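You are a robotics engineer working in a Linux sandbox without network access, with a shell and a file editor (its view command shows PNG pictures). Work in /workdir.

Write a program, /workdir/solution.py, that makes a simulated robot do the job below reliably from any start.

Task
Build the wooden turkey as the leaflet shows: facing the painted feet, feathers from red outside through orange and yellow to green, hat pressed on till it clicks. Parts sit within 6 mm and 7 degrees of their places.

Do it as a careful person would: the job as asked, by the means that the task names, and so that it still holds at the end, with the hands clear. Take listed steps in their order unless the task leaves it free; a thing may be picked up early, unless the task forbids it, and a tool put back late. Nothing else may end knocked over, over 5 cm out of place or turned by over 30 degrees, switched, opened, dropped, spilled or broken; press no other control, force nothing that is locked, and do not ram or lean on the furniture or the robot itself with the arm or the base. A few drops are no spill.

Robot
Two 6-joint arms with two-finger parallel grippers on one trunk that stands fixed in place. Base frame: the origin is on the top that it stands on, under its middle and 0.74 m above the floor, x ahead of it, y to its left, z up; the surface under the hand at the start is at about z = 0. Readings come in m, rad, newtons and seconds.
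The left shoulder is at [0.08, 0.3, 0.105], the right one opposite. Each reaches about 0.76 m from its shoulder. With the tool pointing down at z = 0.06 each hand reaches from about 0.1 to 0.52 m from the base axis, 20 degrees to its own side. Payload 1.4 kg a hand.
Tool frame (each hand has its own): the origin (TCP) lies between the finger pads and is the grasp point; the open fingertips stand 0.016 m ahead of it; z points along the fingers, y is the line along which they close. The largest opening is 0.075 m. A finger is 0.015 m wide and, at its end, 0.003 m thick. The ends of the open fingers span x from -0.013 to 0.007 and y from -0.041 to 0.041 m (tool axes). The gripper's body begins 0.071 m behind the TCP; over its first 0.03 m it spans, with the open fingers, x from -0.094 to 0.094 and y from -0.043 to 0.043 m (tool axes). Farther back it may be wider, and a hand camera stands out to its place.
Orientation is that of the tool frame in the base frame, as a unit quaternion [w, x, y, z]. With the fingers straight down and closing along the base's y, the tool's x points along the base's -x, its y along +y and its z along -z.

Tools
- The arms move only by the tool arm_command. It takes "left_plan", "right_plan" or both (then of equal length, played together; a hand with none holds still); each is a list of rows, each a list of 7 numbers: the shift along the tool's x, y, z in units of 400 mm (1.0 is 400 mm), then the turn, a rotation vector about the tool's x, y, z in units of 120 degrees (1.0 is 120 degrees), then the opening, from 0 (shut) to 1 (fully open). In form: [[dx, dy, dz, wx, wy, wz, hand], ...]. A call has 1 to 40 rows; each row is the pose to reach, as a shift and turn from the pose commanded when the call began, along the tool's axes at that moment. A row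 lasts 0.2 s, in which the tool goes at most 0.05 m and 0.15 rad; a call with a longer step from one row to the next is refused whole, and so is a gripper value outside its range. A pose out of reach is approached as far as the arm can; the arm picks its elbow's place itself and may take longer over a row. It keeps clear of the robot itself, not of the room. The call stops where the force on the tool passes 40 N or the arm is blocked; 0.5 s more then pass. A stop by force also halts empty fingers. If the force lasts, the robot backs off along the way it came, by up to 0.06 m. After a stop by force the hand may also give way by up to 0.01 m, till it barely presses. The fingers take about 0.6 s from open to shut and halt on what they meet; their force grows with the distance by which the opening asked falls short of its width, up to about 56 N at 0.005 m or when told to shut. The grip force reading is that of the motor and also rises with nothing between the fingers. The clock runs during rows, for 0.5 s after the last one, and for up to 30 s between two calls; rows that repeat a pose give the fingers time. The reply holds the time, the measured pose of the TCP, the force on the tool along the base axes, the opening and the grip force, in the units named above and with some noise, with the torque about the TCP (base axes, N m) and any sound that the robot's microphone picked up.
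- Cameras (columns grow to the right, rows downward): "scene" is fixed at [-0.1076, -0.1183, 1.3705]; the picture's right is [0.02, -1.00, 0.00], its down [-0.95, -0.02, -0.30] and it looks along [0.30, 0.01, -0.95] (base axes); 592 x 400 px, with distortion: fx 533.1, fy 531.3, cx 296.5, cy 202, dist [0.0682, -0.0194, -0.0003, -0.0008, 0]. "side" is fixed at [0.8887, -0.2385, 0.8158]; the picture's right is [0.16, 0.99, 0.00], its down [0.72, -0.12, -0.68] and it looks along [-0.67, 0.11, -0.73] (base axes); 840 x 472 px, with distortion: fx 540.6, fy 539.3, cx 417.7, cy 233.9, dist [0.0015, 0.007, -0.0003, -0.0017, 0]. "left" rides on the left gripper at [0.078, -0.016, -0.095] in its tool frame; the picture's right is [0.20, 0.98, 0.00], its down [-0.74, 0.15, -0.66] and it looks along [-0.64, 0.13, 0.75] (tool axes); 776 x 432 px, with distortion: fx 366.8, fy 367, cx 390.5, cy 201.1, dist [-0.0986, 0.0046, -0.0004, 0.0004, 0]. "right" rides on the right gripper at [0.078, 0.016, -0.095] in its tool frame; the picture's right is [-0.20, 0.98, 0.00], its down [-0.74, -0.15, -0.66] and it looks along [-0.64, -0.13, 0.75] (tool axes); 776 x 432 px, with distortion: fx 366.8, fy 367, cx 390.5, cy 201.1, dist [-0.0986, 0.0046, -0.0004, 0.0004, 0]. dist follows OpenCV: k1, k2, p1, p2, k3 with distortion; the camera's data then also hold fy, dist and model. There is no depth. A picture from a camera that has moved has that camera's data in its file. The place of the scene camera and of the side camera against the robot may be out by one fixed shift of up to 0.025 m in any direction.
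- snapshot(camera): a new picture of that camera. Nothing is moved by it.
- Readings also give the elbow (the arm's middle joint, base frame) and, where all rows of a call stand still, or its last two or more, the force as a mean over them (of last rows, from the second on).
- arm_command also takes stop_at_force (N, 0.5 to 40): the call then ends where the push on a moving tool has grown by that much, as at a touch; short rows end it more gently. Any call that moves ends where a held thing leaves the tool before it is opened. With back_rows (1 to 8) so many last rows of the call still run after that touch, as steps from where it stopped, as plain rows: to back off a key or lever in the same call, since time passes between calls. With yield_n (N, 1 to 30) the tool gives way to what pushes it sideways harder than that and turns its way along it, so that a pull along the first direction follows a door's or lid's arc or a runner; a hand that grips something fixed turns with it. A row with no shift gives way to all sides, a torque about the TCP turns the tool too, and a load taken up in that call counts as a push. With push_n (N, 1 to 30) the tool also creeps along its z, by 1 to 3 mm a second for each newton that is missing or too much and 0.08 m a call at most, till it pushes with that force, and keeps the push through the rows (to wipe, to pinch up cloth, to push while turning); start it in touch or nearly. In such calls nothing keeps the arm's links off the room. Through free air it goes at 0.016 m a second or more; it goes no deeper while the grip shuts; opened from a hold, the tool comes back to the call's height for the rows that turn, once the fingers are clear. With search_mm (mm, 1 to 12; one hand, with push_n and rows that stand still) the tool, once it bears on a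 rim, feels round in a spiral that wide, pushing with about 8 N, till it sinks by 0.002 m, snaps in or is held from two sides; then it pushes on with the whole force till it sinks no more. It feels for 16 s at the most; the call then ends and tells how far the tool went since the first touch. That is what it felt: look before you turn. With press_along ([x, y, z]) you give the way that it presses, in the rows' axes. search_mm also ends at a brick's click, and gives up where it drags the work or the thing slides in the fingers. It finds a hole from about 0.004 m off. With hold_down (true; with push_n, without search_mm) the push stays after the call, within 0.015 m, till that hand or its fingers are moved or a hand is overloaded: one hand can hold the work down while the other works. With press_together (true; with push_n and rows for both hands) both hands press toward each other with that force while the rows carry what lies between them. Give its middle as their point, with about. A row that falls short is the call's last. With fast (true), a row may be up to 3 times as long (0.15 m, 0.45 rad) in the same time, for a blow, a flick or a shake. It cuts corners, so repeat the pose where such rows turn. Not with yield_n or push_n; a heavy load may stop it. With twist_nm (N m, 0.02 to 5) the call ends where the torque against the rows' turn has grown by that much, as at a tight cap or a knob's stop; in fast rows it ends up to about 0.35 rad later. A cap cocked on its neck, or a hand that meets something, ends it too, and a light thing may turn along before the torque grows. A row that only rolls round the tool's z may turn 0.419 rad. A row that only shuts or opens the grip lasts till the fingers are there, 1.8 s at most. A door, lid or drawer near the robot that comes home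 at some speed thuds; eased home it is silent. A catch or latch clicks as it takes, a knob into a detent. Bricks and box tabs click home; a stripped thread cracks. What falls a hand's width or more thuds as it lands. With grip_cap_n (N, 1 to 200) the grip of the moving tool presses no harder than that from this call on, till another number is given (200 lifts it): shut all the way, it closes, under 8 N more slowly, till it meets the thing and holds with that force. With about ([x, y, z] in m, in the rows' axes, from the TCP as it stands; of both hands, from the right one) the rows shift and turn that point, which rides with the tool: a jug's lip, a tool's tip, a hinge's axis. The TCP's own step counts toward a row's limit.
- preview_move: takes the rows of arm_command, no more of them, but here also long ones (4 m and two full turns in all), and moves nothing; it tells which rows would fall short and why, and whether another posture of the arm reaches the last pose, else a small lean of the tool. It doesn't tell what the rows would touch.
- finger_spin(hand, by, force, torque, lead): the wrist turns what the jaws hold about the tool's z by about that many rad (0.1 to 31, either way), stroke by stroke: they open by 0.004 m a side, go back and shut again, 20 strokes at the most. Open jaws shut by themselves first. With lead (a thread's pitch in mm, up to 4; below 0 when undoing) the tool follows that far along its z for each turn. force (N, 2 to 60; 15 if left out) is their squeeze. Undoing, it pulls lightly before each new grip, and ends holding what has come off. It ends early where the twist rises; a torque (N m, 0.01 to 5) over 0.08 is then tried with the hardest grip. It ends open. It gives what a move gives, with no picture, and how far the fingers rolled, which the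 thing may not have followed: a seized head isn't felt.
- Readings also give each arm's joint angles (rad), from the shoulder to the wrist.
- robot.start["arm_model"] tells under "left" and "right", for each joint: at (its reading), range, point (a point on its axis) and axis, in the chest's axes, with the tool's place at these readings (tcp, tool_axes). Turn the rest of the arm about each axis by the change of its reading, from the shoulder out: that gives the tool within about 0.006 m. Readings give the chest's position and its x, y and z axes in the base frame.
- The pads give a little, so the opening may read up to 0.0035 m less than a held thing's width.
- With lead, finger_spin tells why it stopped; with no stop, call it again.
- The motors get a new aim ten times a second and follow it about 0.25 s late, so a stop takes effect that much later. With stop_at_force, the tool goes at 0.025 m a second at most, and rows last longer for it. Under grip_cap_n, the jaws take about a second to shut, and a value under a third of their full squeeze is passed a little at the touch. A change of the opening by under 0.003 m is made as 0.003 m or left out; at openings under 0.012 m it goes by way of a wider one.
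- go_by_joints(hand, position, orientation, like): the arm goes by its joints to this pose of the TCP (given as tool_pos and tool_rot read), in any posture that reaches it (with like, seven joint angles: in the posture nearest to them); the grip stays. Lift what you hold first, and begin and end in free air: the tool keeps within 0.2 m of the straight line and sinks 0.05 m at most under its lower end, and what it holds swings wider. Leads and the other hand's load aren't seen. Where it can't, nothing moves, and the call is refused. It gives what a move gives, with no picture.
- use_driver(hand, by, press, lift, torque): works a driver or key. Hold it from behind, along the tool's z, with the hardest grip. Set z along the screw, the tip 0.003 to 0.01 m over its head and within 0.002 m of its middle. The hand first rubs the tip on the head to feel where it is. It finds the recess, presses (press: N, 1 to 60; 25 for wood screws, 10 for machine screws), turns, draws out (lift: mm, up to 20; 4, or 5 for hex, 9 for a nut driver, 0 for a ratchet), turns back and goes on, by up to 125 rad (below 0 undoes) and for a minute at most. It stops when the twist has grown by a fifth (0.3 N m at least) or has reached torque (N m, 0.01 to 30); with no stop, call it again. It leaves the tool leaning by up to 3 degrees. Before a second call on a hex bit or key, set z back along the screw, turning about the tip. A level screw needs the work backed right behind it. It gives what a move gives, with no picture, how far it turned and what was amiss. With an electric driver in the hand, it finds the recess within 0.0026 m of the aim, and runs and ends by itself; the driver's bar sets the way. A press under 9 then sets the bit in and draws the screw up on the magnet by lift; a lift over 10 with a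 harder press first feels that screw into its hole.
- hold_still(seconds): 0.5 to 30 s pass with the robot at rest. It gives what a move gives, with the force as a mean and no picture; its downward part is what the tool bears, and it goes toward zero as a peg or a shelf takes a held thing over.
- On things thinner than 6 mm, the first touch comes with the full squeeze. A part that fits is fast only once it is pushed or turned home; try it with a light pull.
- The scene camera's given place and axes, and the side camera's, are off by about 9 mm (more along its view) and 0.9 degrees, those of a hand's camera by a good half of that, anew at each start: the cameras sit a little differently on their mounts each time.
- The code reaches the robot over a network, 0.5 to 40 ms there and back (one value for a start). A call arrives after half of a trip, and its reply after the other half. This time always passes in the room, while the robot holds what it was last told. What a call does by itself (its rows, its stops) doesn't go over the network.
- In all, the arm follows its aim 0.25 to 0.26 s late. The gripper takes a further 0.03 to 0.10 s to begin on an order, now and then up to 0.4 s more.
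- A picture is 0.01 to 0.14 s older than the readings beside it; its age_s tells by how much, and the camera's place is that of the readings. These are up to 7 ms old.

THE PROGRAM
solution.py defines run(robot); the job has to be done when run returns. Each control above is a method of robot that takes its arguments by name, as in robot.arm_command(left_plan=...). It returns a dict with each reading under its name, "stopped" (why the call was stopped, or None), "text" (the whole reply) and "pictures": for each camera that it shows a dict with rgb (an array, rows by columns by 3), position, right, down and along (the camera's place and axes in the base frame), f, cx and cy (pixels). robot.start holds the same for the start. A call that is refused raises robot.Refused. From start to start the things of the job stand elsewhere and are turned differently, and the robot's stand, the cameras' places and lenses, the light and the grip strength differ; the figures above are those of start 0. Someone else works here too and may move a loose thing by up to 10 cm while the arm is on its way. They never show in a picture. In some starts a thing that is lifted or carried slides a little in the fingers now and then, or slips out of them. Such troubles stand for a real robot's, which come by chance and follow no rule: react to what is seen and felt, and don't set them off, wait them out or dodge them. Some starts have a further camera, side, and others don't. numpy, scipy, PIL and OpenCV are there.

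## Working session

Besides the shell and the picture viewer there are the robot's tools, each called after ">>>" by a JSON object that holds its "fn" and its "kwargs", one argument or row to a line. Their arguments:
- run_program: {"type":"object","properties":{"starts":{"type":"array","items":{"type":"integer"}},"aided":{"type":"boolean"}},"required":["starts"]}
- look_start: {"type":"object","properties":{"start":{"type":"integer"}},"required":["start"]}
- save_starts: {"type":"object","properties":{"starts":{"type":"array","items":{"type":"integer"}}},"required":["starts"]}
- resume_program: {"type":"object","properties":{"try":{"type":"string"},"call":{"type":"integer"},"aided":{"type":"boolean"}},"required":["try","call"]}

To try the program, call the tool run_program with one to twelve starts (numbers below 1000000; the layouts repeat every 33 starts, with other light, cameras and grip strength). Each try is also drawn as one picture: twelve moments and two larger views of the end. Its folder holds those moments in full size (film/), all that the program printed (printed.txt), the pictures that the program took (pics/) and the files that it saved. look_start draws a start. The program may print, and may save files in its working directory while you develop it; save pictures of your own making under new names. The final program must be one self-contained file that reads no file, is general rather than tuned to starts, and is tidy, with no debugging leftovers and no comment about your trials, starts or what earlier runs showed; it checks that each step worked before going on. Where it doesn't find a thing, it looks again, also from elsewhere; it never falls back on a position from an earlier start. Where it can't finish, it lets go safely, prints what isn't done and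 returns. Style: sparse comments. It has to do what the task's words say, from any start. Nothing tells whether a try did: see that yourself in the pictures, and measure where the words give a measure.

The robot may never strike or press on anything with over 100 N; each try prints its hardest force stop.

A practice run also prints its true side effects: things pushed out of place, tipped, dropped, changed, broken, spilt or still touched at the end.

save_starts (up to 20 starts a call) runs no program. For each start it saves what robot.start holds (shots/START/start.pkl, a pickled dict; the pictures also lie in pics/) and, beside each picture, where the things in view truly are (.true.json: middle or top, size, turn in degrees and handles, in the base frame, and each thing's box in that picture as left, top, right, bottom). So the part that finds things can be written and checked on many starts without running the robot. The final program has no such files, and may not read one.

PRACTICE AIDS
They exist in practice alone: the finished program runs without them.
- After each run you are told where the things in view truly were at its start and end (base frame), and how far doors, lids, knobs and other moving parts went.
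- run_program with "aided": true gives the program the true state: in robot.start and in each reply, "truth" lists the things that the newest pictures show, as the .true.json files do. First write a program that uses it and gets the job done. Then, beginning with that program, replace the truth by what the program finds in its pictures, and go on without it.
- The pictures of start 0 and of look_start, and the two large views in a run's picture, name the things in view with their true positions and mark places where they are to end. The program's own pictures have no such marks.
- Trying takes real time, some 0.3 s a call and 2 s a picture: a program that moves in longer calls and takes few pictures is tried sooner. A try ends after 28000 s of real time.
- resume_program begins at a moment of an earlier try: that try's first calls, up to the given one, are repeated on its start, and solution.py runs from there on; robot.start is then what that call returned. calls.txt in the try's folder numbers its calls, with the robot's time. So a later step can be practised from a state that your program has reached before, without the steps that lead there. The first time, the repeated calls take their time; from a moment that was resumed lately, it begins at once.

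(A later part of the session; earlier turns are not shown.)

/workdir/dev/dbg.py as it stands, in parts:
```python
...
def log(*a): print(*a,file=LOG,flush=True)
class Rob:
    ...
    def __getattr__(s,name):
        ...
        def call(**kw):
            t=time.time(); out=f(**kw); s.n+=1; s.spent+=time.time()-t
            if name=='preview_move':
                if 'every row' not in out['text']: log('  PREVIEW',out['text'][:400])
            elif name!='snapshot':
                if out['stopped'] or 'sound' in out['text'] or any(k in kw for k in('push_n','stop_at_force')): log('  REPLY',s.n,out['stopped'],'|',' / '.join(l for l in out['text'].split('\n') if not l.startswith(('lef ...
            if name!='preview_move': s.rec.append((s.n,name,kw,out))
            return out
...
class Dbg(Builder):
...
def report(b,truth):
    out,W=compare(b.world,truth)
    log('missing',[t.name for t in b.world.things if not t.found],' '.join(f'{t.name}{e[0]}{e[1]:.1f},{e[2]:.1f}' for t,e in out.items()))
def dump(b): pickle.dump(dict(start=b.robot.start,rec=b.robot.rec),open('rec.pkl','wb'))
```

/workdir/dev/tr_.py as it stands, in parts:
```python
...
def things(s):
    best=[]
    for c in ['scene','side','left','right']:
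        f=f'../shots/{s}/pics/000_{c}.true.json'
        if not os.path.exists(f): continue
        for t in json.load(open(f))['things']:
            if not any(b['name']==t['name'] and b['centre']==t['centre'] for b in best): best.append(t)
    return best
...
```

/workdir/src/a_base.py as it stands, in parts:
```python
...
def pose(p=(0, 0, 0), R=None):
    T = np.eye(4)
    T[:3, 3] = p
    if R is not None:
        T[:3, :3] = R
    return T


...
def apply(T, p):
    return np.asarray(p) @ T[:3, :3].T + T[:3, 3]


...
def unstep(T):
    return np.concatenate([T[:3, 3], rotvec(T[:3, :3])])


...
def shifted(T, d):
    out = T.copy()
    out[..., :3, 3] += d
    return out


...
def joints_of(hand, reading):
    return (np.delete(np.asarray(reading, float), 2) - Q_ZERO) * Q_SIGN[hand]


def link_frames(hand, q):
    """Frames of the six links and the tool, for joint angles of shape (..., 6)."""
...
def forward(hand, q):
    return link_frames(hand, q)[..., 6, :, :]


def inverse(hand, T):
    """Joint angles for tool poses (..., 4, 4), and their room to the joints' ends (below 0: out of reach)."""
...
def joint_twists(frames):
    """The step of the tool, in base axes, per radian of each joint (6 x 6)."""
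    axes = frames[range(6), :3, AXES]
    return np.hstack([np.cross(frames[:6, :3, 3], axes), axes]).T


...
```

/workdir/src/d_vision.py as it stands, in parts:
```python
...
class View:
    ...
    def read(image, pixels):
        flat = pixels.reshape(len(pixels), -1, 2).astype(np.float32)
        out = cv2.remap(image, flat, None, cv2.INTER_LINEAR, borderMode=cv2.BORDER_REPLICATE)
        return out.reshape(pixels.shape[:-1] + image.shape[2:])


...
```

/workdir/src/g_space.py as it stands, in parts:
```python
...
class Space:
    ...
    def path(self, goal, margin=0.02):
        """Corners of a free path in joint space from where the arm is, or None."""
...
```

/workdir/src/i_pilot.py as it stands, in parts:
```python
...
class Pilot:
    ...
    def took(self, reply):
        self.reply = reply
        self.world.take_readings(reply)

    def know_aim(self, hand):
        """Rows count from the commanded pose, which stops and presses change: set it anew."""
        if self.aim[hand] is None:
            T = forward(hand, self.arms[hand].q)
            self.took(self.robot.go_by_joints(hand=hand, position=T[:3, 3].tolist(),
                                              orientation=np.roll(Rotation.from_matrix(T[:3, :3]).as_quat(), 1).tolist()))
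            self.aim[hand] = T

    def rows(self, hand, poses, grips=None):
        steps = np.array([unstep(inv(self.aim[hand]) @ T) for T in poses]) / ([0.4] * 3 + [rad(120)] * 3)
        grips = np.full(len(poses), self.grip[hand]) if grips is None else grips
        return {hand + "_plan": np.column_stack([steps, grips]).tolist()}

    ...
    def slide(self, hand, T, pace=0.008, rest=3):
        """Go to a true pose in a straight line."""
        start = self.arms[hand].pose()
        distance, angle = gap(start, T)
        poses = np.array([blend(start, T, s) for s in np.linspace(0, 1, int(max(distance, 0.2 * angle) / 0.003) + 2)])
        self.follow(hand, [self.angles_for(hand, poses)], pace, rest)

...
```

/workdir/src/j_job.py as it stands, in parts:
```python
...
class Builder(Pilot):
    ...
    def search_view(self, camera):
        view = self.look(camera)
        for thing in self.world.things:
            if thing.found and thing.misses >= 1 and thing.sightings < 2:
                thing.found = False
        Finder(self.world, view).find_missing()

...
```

```bash
cd /workdir/dev; cat > q1.py <<'EOF'
import sys; sys.path.insert(0,'../src')
from a_base import *
import pickle
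np.set_printoptions(precision=1,suppress=True,linewidth=200)
D=pickle.load(open('../runs/014_start0/data.pkl','rb'))
L=[];Tq=[]
for c,q,mf,f,tq,ja in D:
    qj=joints_of('right',ja); F=link_frames('right',q); J=joint_twists(F); f=np.array(mf); wr=np.concatenate([f,np.array(tq)+np.cross(F[6,:3,3],f)])
    tau=-wr@J
    print((c-q)*1000,(qj-q)*1000,tau*10); L.append(c-q); Tq.append(tau)
L=np.array(L);Tq=np.array(Tq)
for j in range(6): print(j,np.polyfit(L[:,j],Tq[:,j],1),np.corrcoef(L[:,j],Tq[:,j])[0,1],Tq[:,j].mean()/L[:,j].mean())
EOF
python q1.py
```

```text
[  5.2   4.4  14.6 -28.2   1.1 -10.7] [ 0.3  0.1  0.  -0.2  1.9  0.8] [ 0.5 -0.9 -1.8 -1.2 -0.2  0.2]
[  8.4   2.2  18.9 -28.    0.9  -9.1] [ 0.4 -0.4 -0.3 -1.9  0.6 -0.9] [ 0.5 -0.1 -0.4 -0.7 -0.4  0.3]
[  7.3   7.6  14.2 -31.5   1.8 -12.2] [ 0.3 -0.8 -0.5 -0.5  1.6 -0.9] [ 1.9 -0.7 -1.4 -1.1 -0.9 -0.2]
[  7.9   8.8   9.7 -26.7   2.5  -6.5] [-1.2 -0.2  0.8 -1.6  1.9 -0.8] [ 0.6  0.3  1.1  0.6 -0.4 -0.2]
[ 13.1   8.4  14.5 -27.9   3.5  -1. ] [ 1.   1.4 -0.4  0.2  0.8  2.7] [ 0.9  0.1  0.   0.  -0.2 -0.3]
[  9.5   4.   18.8 -32.    1.2  -6.8] [-0.6 -0.1  0.9 -1.9 -1.4 -1.1] [ 1.3 -1.1  0.1  1.  -0.7 -0.1]
[  5.4   9.8  10.9 -24.4   0.9 -13.8] [ 0.5 -0.5  0.3  0.6 -0.3 -2.3] [ 0.3 -1.  -0.6 -0.2  0.1 -0. ]
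[  7.3   7.4   6.2 -22.2   2.   -8.7] [ 0.   1.3 -0.2  0.1 -0.1  1.6] [ 1.9 -0.8 -1.1 -0.6 -1.   0.5]
[  7.7   4.3  11.6 -22.6   1.6 -11.6] [-0.7 -2.3  3.  -3.6 -1.1 -1.4] [ 2.   0.4  1.5  1.2 -0.9 -0.4]
[  8.8   9.1   7.7 -23.3   1.8 -11.8] [-0.3 -0.1 -0.1 -0.6 -1.  -1. ] [ 1.3  0.   0.1 -0.5 -0.5  0.1]
[ 11.6   9.3   9.6 -22.4   2.5 -12.8] [ 1.4  0.1 -0.2  0.3 -0.3 -0.1] [ 1.  -0.9 -0.8 -0.5 -0.2  0. ]
[  3.1   8.9  10.8 -24.8   3.4 -13.5] [-0.  -0.3  1.  -0.1  0.6  1.3] [ 2.  -0.4  0.1  0.  -0.9 -0.4]
[  7.6  10.4   5.4 -20.5   3.6 -10.2] [ 0.7  0.1 -0.2 -1.6  2.4  1.4] [ 0.5 -0.4  0.1  0.1 -0.3 -0. ]
[  6.7   3.3  15.1 -28.3   4.3 -12. ] [-0.8 -1.3  2.2 -0.9 -0.5 -0.3] [-0.1  0.   0.7  0.4  0.3  0.2]
[  6.7   6.2  11.5 -21.6   5.8 -11.3] [-0.2 -1.2  0.7 -1.4  0.6  1.4] [ 1.1  0.4  0.4 -0.4 -0.3 -0.1]
[  6.6   2.9  11.1 -22.4   4.6 -12. ] [-0.2  0.5  0.2  0.6 -1.7 -1.2] [ 0.8 -1.1 -0.9 -0.5 -0.2 -0.2]
[  7.5   7.4   5.3 -19.7   6.5 -11.2] [ 0.8  1.   0.4 -0.7  0.2  1.6] [ 1.6 -0.6 -1.1 -0.9 -0.3 -0.4]
[  4.4   9.2   9.3 -22.7   6.5  -9.7] [-0.3 -2.3  0.4 -1.8  0.2 -0.9] [ 1.5  0.  -0.  -0.3 -0.6  0.2]
[  5.6   8.5   9.7 -23.2   3.2 -10. ] [ 0.8  0.2 -0.9 -0.2  2.  -0.5] [ 1.  -0.5 -0.3  0.1 -0.4 -0.1]
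[  3.8  10.    7.7 -22.9   2.9  -9.7] [ 0.3  1.2 -1.5  0.2 -1.5 -0.2] [ 0.3 -0.4 -0.5 -0.3  0.3 -0.2]
[  3.7   6.4  14.2 -27.4   5.   -7.2] [-0.7  0.8  1.2 -1.5  0.7  0.2] [ 0.6 -0.4 -0.4 -0.  -0.2 -0.3]
[  1.9   4.9  17.4 -30.4   4.9  -8.8] [-0.1  1.1 -0.1  0.2 -0.5  0.9] [-0.1 -0.6 -1.1 -0.8  0.2  0.2]
[  3.2   3.3  12.  -26.5   4.9 -10. ] [-0.7 -0.6  0.5 -0.9 -0.4 -2.2] [-0.1 -0.5 -0.7 -0.7  0.3  0.1]
[  2.9   9.4   8.2 -21.3   7.2  -7.5] [1.  0.6 0.7 0.3 1.9 0.2] [ 0.5 -1.1 -2.5 -1.4  0.1 -0.2]
[  4.6   6.8  10.3 -26.5   0.9 -11.3] [-0.2  0.5 -0.2  1.5 -0.3  0.2] [ 1.2 -0.7 -0.9 -0.5 -0.3 -0.1]
[  3.4  10.3   7.7 -22.9   3.5 -14.4] [ 0.8 -1.7  1.9 -1.4  1.4  0.4] [ 1.9 -0.1  0.2 -0.1 -0.9  0. ]
[  4.7   8.4   5.6 -20.7   2.4 -14.4] [-1.1 -0.8  1.3 -0.5 -1.3  0.3] [ 1.6 -0.2  0.4  0.1 -1.1  0.2]
[  6.   12.3   1.1 -15.1   2.3 -11.4] [-0.2  0.4  0.7  2.  -1.3  2. ] [ 1.  -0.6 -0.3 -0.2 -0.4  0.1]
[  8.5   9.2   6.1 -18.8   3.3  -7.3] [-0.7  0.3 -0.3 -0.7 -0.3  1.1] [ 1.  -0.2 -0.1 -0.5 -0.3 -0. ]
[  2.    4.8  12.8 -26.3   3.  -14.6] [-0.2 -0.   1.4 -1.2 -0.6  0.8] [ 1.6 -0.6  0.3  0.5 -0.8 -0. ]
[ 2.5  1.4 -1.  -8.8  2.1  0.2] [ 0.3  1.4 -0.6 -0.   1.6  1. ] [-0.2 -1.2 -1.6 -0.5  0.2  0.1]
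0 [4.1 0.1] 0.1682480589707031 15.932780685890943
1 [ 2.7 -0.1] 0.16846155544294136 -6.429743572119951
2 [ 2.1 -0.1] 0.11756858053137524 -3.7002006072431755
3 [-1.3 -0.1] -0.10137691030494227 1.0570342760944462
4 [ 6.5 -0.1] 0.2844492435018614 -10.840140772679753
5 [-0.4 -0. ] -0.06880284601082538 0.3319262028453914
```

```bash
cd /workdir; cat > solution.py <<'EOF'
import sys; sys.path.insert(0,'/workdir/dev')
from dbg import *
def run(robot):
    b=pickle.load(open('/workdir/runs/013_start0/state_hover.pkl','rb')); b.robot=Rob(robot); w=b.world
    h='right'; arm=b.arms[h]; data=[]
    def go(cmds,rest=3,**kw):
        poses=[forward(h,c) for c in cmds]; poses+= [poses[-1]]*rest
        b.took(b.robot.arm_command(**b.rows(h,poses),**kw)); b.aim[h]=poses[-1]
        data.append((cmds[-1],arm.q.copy(),b.reply.get(h+'_mean force'),b.reply[h+'_wrist_force'],b.reply[h+'_torque'],b.reply[h+'_joint angles']))
        F=link_frames(h,arm.q); f=np.array(b.reply[h+'_wrist_force']); tau=-np.concatenate([f,np.array(b.reply[h+'_torque'])+np.cross(F[6,:3,3],f)])@joint_twists(F)
        return tau
    try:
        st=w.things[0].pose()
        b.slide(h,shifted(arm.pose(),Z*0.01)); b.slide(h,shifted(arm.pose(),-st[:3,1]*0.022)); b.slide(h,shifted(arm.pose(),-Z*0.013))
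        q0=arm.q.copy(); c0=inverse(h,b.aim[h])[0]; F=link_frames(h,q0); tip=apply(F[6]@arm.held.local,[0,0,-0.014])
        f=-Z; tq=np.concatenate([f,np.cross(tip,f)])@joint_twists(F); log('torque per N',tq*1000)
        KP=np.array([80,80,80,10,10,10.])
        for N in (0,2,4,6,9,12,16,20,12,4,0):
            tau=go([c0+N*tq/KP]*2); log(N,'cmd-q',(data[-1][0]-arm.q)*1000,'dq',(arm.q-q0)*1000,'tau*10',tau*10,b.reply[h+'_wrist_force'])
        b.aim[h]=None; b.know_aim(h); b.slide(h,shifted(arm.pose(),Z*0.025))
        for j in range(5):
            c=arm.q+[0,0,0,-0.009,0,0]; go([c]); q0=arm.q.copy(); out=[]; ts=[]
            for d in list(range(6,45,3)):
                c2=c.copy(); c2[j]+=d/1000*(-1 if j in (1,2) else 1); ts.append(go([c2],0)[j]); out.append((arm.q-q0)[j]*1000)
            log('ramp',j,np.array(out),np.array(ts)*10)
            go([c])
    except Exception: log(traceback.format_exc())
    pickle.dump(data,open('data.pkl','wb')); log('time',time.time()-b.robot.t0,b.robot.spent,b.robot.n,b.reply['t'])
EOF
```

```text
(no output)
```

>>> {"fn": "resume_program", "kwargs": {
  "try": "013_start0",
  "call": 52
}}

```text
start 0: the program ran to its end; ended at 156 s after 95 calls; force stops 0; side effects: tk tail is still touched; picture: runs/015_start0/film.png
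truly, at the start (base frame, m): turkey stand middle [0.328, -0.109, 0.013], turned 173.0 degrees; tail block middle [0.464, -0.456, 0.069], turned -95.0 degrees; turkey body middle [0.202, -0.429, 0.053], turned 127.0 degrees; turkey wing middle [0.316, -0.429, 0.032], turned 85.0 degrees; turkey wing middle [0.306, -0.537, 0.032], turned -95.0 degrees; turkey head middle [0.15, -0.488, 0.009], turned 29.0 degrees; red feather middle [0.235, 0.199, 0.076], turned -117.0 degrees; orange feather middle [0.351, 0.231, 0.076], turned -117.0 degrees; yellow feather middle [0.279, 0.086, 0.076], turned -117.0 degrees; green feather middle [0.253, 0.244, 0.076], turned -117.0 degrees; yellow feather middle [0.327, 0.183, 0.076], turned -117.0 degrees; orange feather middle [0.21, 0.151, 0.076], turned -117.0 degrees; red feather middle [0.303, 0.134, 0.076], turned -117.0 degrees; turkey hat middle [0.17, -0.149, 0.015], turned 123.0 degrees; feather holder middle [0.272, 0.18, 0.011], turned -117.0 degrees; parts holder middle [0.386, -0.49, 0.013], turned -95.0 degrees
truly, at the end (base frame, m): turkey stand middle [0.328, -0.109, 0.013], turned 173.0 degrees; tail block middle [0.312, -0.148, 0.103], turned -8.0 degrees; turkey body middle [0.202, -0.429, 0.053], turned 127.0 degrees; turkey wing middle [0.316, -0.429, 0.032], turned 85.0 degrees; turkey wing middle [0.306, -0.537, 0.032], turned -95.0 degrees; turkey head middle [0.15, -0.488, 0.009], turned 29.0 degrees; red feather middle [0.235, 0.199, 0.076], turned -117.0 degrees; orange feather middle [0.351, 0.231, 0.076], turned -117.0 degrees; yellow feather middle [0.279, 0.086, 0.076], turned -117.0 degrees; green feather middle [0.253, 0.244, 0.076], turned -117.0 degrees; yellow feather middle [0.327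, 0.183, 0.076], turned -117.0 degrees; orange feather middle [0.21, 0.151, 0.076], turned -117.0 degrees; red feather middle [0.303, 0.134, 0.076], turned -117.0 degrees; turkey hat middle [0.17, -0.149, 0.015], turned 123.0 degrees; feather holder middle [0.272, 0.18, 0.011], turned -117.0 degrees; turkey leaflet middle [0.643, -0.107, 0.133], turned -89.0 degrees
```

```bash
cd /workdir; cat runs/$(ls runs | tail -1)/log.txt
```

```text
torque per N [  0.  275.7 309.6  60.  -36.    0.3]
0 cmd-q [  2.1  25.4  37.3 -44.7  -9.4   4. ] dq [ 0.6 -0.9  1.6 -2.1  1.5  0.1] tau*10 [-1.3 24.  24.9  0.1 -0.2  0.5] [-1.1, -0.2, 10.1]
2 cmd-q [ -0.5  31.3  42.2 -28.3 -18.7   2. ] dq [ 3.2  0.1  4.4 -6.5  3.6  2.1] tau*10 [ 5.9 27.4 28.   0.  -4.4  0.8] [0.2, -2.1, 11.4]
4 cmd-q [ -0.4  35.7  51.9 -18.5 -23.    3.1] dq [ 3.1  2.6  2.5 -4.4  0.7  1. ] tau*10 [ 1.7 29.8 35.   4.6 -2.6  0.5] [0.8, -0.2, 12.1]
6 cmd-q [ -0.1  46.   53.2   1.2 -31.2   4.5] dq [  2.8  -0.8   8.9 -12.    1.7  -0.3] tau*10 [-1.1 31.6 36.8  4.8 -1.7  0.6] [0.1, 0.4, 12.8]
9 cmd-q [ -1.4  56.1  61.8  21.9 -42.4   3.2] dq [  4.1  -0.6  11.9 -14.7   2.1   1. ] tau*10 [-1.2 42.5 50.9  8.9 -2.3  0.3] [0.7, 0.8, 16.7]
12 cmd-q [ -1.4  67.1  65.6  52.6 -57.    7.1] dq [  4.1  -1.2  19.7 -27.4   5.9  -2.7] tau*10 [ 1.8 43.9 50.3  7.7 -4.9  1.8] [0.9, -0.7, 17.1]
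16 cmd-q [  1.5  72.4  78.   75.9 -69.3   9.6] dq [  1.2   7.2  22.8 -26.7   3.8  -5.1] tau*10 [ 1.6 56.2 63.  10.8 -6.9  0.7] [0.5, -0.5, 21.0]
20 cmd-q [ -1.3  82.6  87.7  98.  -83.4   6.8] dq [  4.   10.9  28.6 -24.8   3.5  -2.2] tau*10 [ 0.5 62.4 71.6 13.  -7.3  1.3] [1.0, 0.0, 23.5]
12 cmd-q [  0.9  67.5  63.   57.1 -57.4  10. ] dq [  1.8  -1.7  22.3 -32.    6.3  -5.6] tau*10 [ 0.1 48.3 51.1  6.6 -5.   1.1] [-0.9, -1.0, 18.1]
4 cmd-q [  0.7  39.3  36.1   7.8 -36.1   9.1] dq [  2.   -1.   18.3 -30.6  13.8  -5. ] tau*10 [-0.4 30.7 33.6  4.7 -3.5  1.4] [-0.2, -0.4, 11.7]
0 cmd-q [ -0.3  26.5  21.9 -15.3 -24.9   9.2] dq [  3.   -2.   17.  -31.6  17.   -5.2] tau*10 [ 2.  21.2 22.3  1.1 -2.6  1.3] [0.0, -1.1, 8.6]
ramp 0 [ 0.5  2.2  3.   5.7  9.4 11.1 15.6 20.6 20.9 29.5 31.7 32.  37.7] [-0.9  1.3  0.6  1.8 -3.   2.7  2.7  2.3  2.1  2.6 -0.2  2.3  2.1]
ramp 1 [ -0.   -0.   -0.7  -0.7  -0.8  -0.8  -0.4  -0.4  -6.8  -8.4  -7.6 -12.  -16. ] [-3.5 -2.5 -4.  -1.9 -4.9 -4.4 -2.  -2.2 -2.1 -2.9 -0.6 -3.  -2.2]
ramp 2 [ -0.3  -0.5  -0.8  -1.4  -1.9  -4.3  -4.   -5.   -4.8  -4.5  -4.8  -9.3 -13.1] [ -4.5  -7.8  -8.1  -9.9  -6.5 -13.5  -9.9 -13.   -9.1 -11.8 -11.9 -14.  -12.1]
ramp 3 [ 2.   1.8  1.9  1.9  2.6  2.8  3.4  5.   7.8 11.  15.6 17.9 18.4] [-1.  -1.6  1.5  1.3  0.9 -1.1  1.4  1.3 -0.6  0.7  1.4  1.8  2.9]
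ramp 4 [-0.4 -1.1 -0.6  1.6  1.3  1.3  7.6  9.4 15.3 18.1 17.6 20.7 22.3] [ 1.5 -1.3  0.6  1.2  1.   1.2  0.2  0.7 -0.2  1.6  1.   2.4  0.5]
time 82.14611554145813 81.98264360427856 95 155.9
```

```bash
cd /workdir/dev; cat > r1.py <<'EOF'
"""replay the survey of a recorded run"""
import os,sys; os.makedirs('/tmp/rp',exist_ok=True); run=sys.argv[1]; upto=int(sys.argv[2]); os.chdir('/tmp/rp'); os.system('rm -f /tmp/rp/*')
sys.path.insert(0,'/workdir/dev')
from dbg import *
R=pickle.load(open(f'/workdir/runs/{run}/rec.pkl','rb'))
class Fake:
    start=R['start']; n=0
    def snapshot(s,camera): return s.cur
b=Dbg(Fake()); w=b.world
for n,name,kw,out in R['rec']:
    if n>upto: break
    b.robot.n=n
    if name=='snapshot':
        b.robot.cur=out; b.search_view(kw['camera'])
        if 'truth' in R['start']: report(b,R['start']['truth'])
        for h,a in w.arms.items(): log('   ',h,'foot',unstep(inv(pose(FOOT[h]))@a.foot.local)*1000,'off',a.errors[:6]*1000,'cam',unstep(inv(w.mounts[h])@w.cameras[h].local)*1000)
    else: b.took(out)
print(open('log.txt').read())
EOF
python r1.py 013_start0 29 | cut -c1-420
```

```text
  look 7 scene 
missing ['body', 'wing'] stand[ 0.1  0.3 -0. ]-0.4,0.0 rack[ 0.2 -2.   0. ]0.2,0.0 quiver[ 1.1  0.6 -0. ]0.5,0.0 tail[ 0.6 -2.3 -0. ]0.1,0.3 wing[ 0.6 -2.9 -0.3]0.0,0.8 head[-0.1 -2.8  4.3]-178.4,4.8 hat[-1.3  0.1 -0.2]0.0,0.0 green[ 0.3  2.6 -0.1]1.1,-1.2 red[-0.4  1.5 -0. ]-0.2,-0.6 orange[-0.1  0.9 -0. ]0.3,-0.2 yellow[-0.2  1.4 -0.1]0.6,-0.5 red[-0.8  1.1 -0. ]-0.1,-0.6 orange[ 0.2  0.8 -0. ]0.2,-0.5 yellow[-0.2 
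    left foot [0. 0. 0. 0. 0. 0.] off [0. 0. 0. 0. 0. 0.] cam [ 3.5 -0.9 -3.6  0.3 -3.3 -4.8]
    right foot [0. 0. 0. 0. 0. 0.] off [0. 0. 0. 0. 0. 0.] cam [ 1.8 -0.7  3.8  4.3  0.8 -1.7]
  look 8 side stand+(0.98,190,s10,x1) rack+(0.93,166,s2,x2) quiver+(1.00,111,s1,x1) tail+(0.93,98,s1,x0) wing?(0.54,48,s1,x1)(0.53,47,s1,x0) head-(0.40,64,s1,x9)(0.45,66,s3,x5) hat+(1.00,42,s0,x0) green+(0.93,60,s1,x1) red+(0.99,59,s1,x2) orange+(1.00,69,s1,x2) yellow+(0.97,63,s1,x0) red+(0.98,56,s1,x0) orange+(1.00,56,s1,x0) yellow+(0.96,70,s1,x1)
missing ['wing', 'head'] stand[-0.   0.1  0. ]-0.3,0.0 rack[ 0.3 -1.5  0. ]0.1,0.0 quiver[0.5 0.6 0. ]0.4,0.0 tail[ 0.7 -2.  -0.1]-0.0,0.3 body[-0.9 -1.9 -0.1]0.4,0.2 wing[ 0.9 -2.2 -0.3]0.3,0.5 hat[-0.8 -0.3 -0.2]0.0,0.0 green[-0.1  1.5 -0.1]0.3,-0.4 red[-0.1  1.4 -0.1]0.0,0.3 orange[ 0.5  1.2 -0.1]0.5,0.3 yellow[-0.3  0.8 -0.1]0.1,0.3 red[-0.8  0.9 -0. ]-0.2,-0.0 orange[0.  0.5 0. ]0.1,-0.0 yellow[ 0.2  0.8 -0.1]0.
    left foot [0. 0. 0. 0. 0. 0.] off [0. 0. 0. 0. 0. 0.] cam [ 3.5 -0.9 -3.6  0.3 -3.3 -4.8]
    right foot [0. 0. 0. 0. 0. 0.] off [0. 0. 0. 0. 0. 0.] cam [ 1.8 -0.7  3.8  4.3  0.8 -1.7]
  look 11 left quiver+(0.70,181,s24,x2)(0.69,181,s25,x1) green+(0.96,86,s2,x0) red+(0.96,166,s1,x1) orange+(0.93,62,s1,x0) yellow+(0.97,48,s1,x2) red+(0.98,17,s1,x0) orange+(0.94,56,s2,x0) yellow+(0.96,137,s1,x1)
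missing ['wing', 'head'] stand[-0.   0.1  0. ]-0.3,0.0 rack[ 0.3 -1.4  0. ]0.1,0.0 quiver[0.5 0.6 0. ]0.5,0.0 tail[ 0.7 -1.9 -0.1]-0.0,0.3 body[-1.  -1.8 -0. ]0.4,0.2 wing[ 0.9 -2.2 -0.3]0.3,0.5 hat[-0.9 -0.3 -0.2]0.0,0.0 green[-0.2  1.5 -0.2]0.5,-0.4 red[-0.1  1.3 -0.2]0.3,0.2 orange[ 0.5  1.1 -0.1]-0.4,0.4 yellow[-0.3  0.8 -0.1]2.0,0.1 red[-0.6  0.8  0. ]-0.7,0.1 orange[0.1 0.5 0.1]-0.1,0.0 yellow[ 0.2  0.7 -0.1]-0
    left foot [ 6.4  9.2  4.2 -2.8  0.6 -0. ] off [-0.1  1.9 -6.1 -8.3  3.1 17.4] cam [ 3.4 -0.9 -3.6  0.4 -3.3 -4.6]
    right foot [0. 0. 0. 0. 0. 0.] off [0. 0. 0. 0. 0. 0.] cam [ 1.8 -0.7  3.8  4.3  0.8 -1.7]
  look 14 left stand+(0.99,293,s9,x1) quiver+(0.98,86,s1,x1) hat+(0.95,101,s1,x1) orange+(1.00,22,s0,x1)
missing ['wing', 'head'] stand[-0.1  0.2  0.1]-0.4,0.0 rack[ 0.1 -1.   0. ]0.1,0.0 quiver[ 0.4  0.4 -0. ]0.4,0.1 tail[ 0.6 -1.5 -0.1]-0.0,0.3 body[-0.8 -1.4 -0. ]0.4,0.2 wing[ 0.8 -1.8 -0.3]0.3,0.4 hat[-0.6 -0.1 -0.2]0.0,0.1 green[-0.2  1.3 -0.2]0.5,-0.4 red[-0.1  1.1 -0.2]0.3,0.2 orange[ 0.5  0.8 -0.1]-0.5,0.4 yellow[-0.3  0.6 -0.1]2.0,0.2 red[-0.6  0.6 -0. ]-0.7,0.1 orange[ 0.2  0.3 -0. ]-0.1,0.0 yellow[ 0.2  0.5 -
    left foot [ 9.7 10.3  2.8 -3.7 -7.5 -0.3] off [ -0.7 -10.   -0.4   7.    2.8  18.9] cam [ 3.5 -0.9 -3.6  0.2 -3.5 -4.7]
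    right foot [0. 0. 0. 0. 0. 0.] off [0. 0. 0. 0. 0. 0.] cam [ 1.8 -0.7  3.8  4.3  0.8 -1.7]
  look 19 right stand+(0.92,59,s28,x2) rack+(0.52,107,s6,x7)(0.98,115,s9,x8) tail+(0.92,113,s1,x0) body+(0.08,134,s3,x2)(0.94,89,s16,x7) wing+(0.65,21,s1,x0)(0.65,21,s3,x0)
missing ['head'] stand[7.5 0.2 0.1]1.2,0.1 rack[-2.   4.7 -0.1]2.4,0.0 quiver[ 0.1 -1.3 -0. ]2.0,0.1 tail[-2.9  7.4 -0.2]2.3,0.3 body[-5.2 -3.9 -0. ]2.7,0.1 wing[ 0.7  0.8 -0.4]2.6,0.5 wing[-4.4  1.6 -0.4]2.2,0.6 hat[ 8.1 -4.5 -0.2]0.0,0.1 green[-2.2 -0.9 -0.2]2.1,-0.4 red[ 0.8  0.3 -0.2]1.8,0.2 orange[-1.3  1.3 -0.1]1.1,0.4 yellow[ 1.9 -0.8 -0.1]3.6,0.2 red[-1.5 -2.1 -0. ]0.8,0.1 orange[ 0.7 -3.  -0. ]1.4,0.0 yellow
    left foot [10.6  7.9  2.7 -3.5 -7.2  0. ] off [  0.  -10.1  -0.7   7.2   3.3  18.7] cam [ 3.5 -0.9 -3.6  0.2 -3.5 -4.7]
    right foot [-2.5  9.8  6.5 -7.8 -1.1  1.6] off [ 4.  -1.6  1.1 25.2 37.7  8.6] cam [ 1.8 -0.7  3.8  4.5  0.7 -1.7]
  look 22 right stand+(0.55,313,s9,x10)(0.98,314,s12,x11) hat+(0.13,84,s2,x0)(0.99,104,s9,x8)
missing ['head'] stand[-13.8   1.1   0.1]2.1,0.1 rack[-0.3  4.3 -0.1]2.5,0.1 quiver[ 1.  -1.5 -0. ]2.0,0.1 tail[-1.3  7.1 -0.3]2.4,0.4 body[-3.7 -4.7  0. ]2.8,0.3 wing[ 2.5  0.2 -0.5]2.8,0.8 wing[-2.8  1.  -0.3]2.3,0.7 hat[-12.   -6.   -0.2]0.0,0.1 green[-1.3 -1.1 -0.2]2.0,-0.4 red[ 1.7  0.1 -0.2]1.8,0.2 orange[-0.4  1.1 -0.2]1.1,0.4 yellow[ 2.8 -1.  -0.1]3.6,0.2 red[-0.5 -2.3 -0. ]0.8,0.2 orange[ 1.6 -3.2 -0. ]1.4,0
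    left foot [10.5  8.9  2.7 -3.6 -7.2 -0.5] off [-1.3 -9.9 -0.8  7.2  3.2 18.6] cam [ 3.5 -0.9 -3.6  0.2 -3.5 -4.7]
    right foot [-0.9  6.5  7.8 -4.7  0.5  5.5] off [14.  -0.4  1.1 39.4 41.5 29.2] cam [ 2.3 -0.8  3.8  3.8 -1.  -3.4]
  look 29 right rack+(0.77,158,s3,x9)(0.85,154,s10,x1) tail+(0.87,107,s1,x3) body+(0.77,160,s1,x2)(0.77,160,s8,x0) wing+(0.69,127,s1,x3)(0.67,119,s2,x1) wing+(0.70,208,s1,x2)(0.69,208,s4,x0)
missing ['head'] stand[-16.5   3.3   0. ]2.0,0.1 rack[-0.8  4.2 -0.1]2.4,0.1 quiver[ 0.9 -2.  -0. ]2.0,0.1 tail[-1.8  6.8 -0.2]2.3,0.1 body[-3.9 -4.5  0.1]2.6,0.1 wing[1.5 0.3 0.3]2.0,0.7 wing[-3.4  0.9  0.2]2.4,0.5 hat[-15.   -3.2  -0.2]0.0,0.1 green[-1.5 -1.7 -0.2]2.1,-0.4 red[ 1.6 -0.5 -0.2]1.9,0.2 orange[-0.5  0.6 -0.1]1.1,0.4 yellow[ 2.7 -1.6 -0.1]3.6,0.2 red[-0.7 -2.8 -0. ]0.9,0.1 orange[ 1.5 -3.8 -0. ]1.4,0.0 
    left foot [11.4  8.6  2.7 -3.5 -7.2 -0.6] off [ -1.7 -10.2  -0.5   6.8   3.4  19. ] cam [ 3.5 -0.9 -3.6  0.2 -3.5 -4.7]
    right foot [ 3.2  8.6  2.2  9.4 -1.3  8.1] off [ 20.4 -16.3   2.1  57.7  56.3  40.2] cam [ 1.6 -1.4  3.3  3.4 -0.6 -2.2]
```

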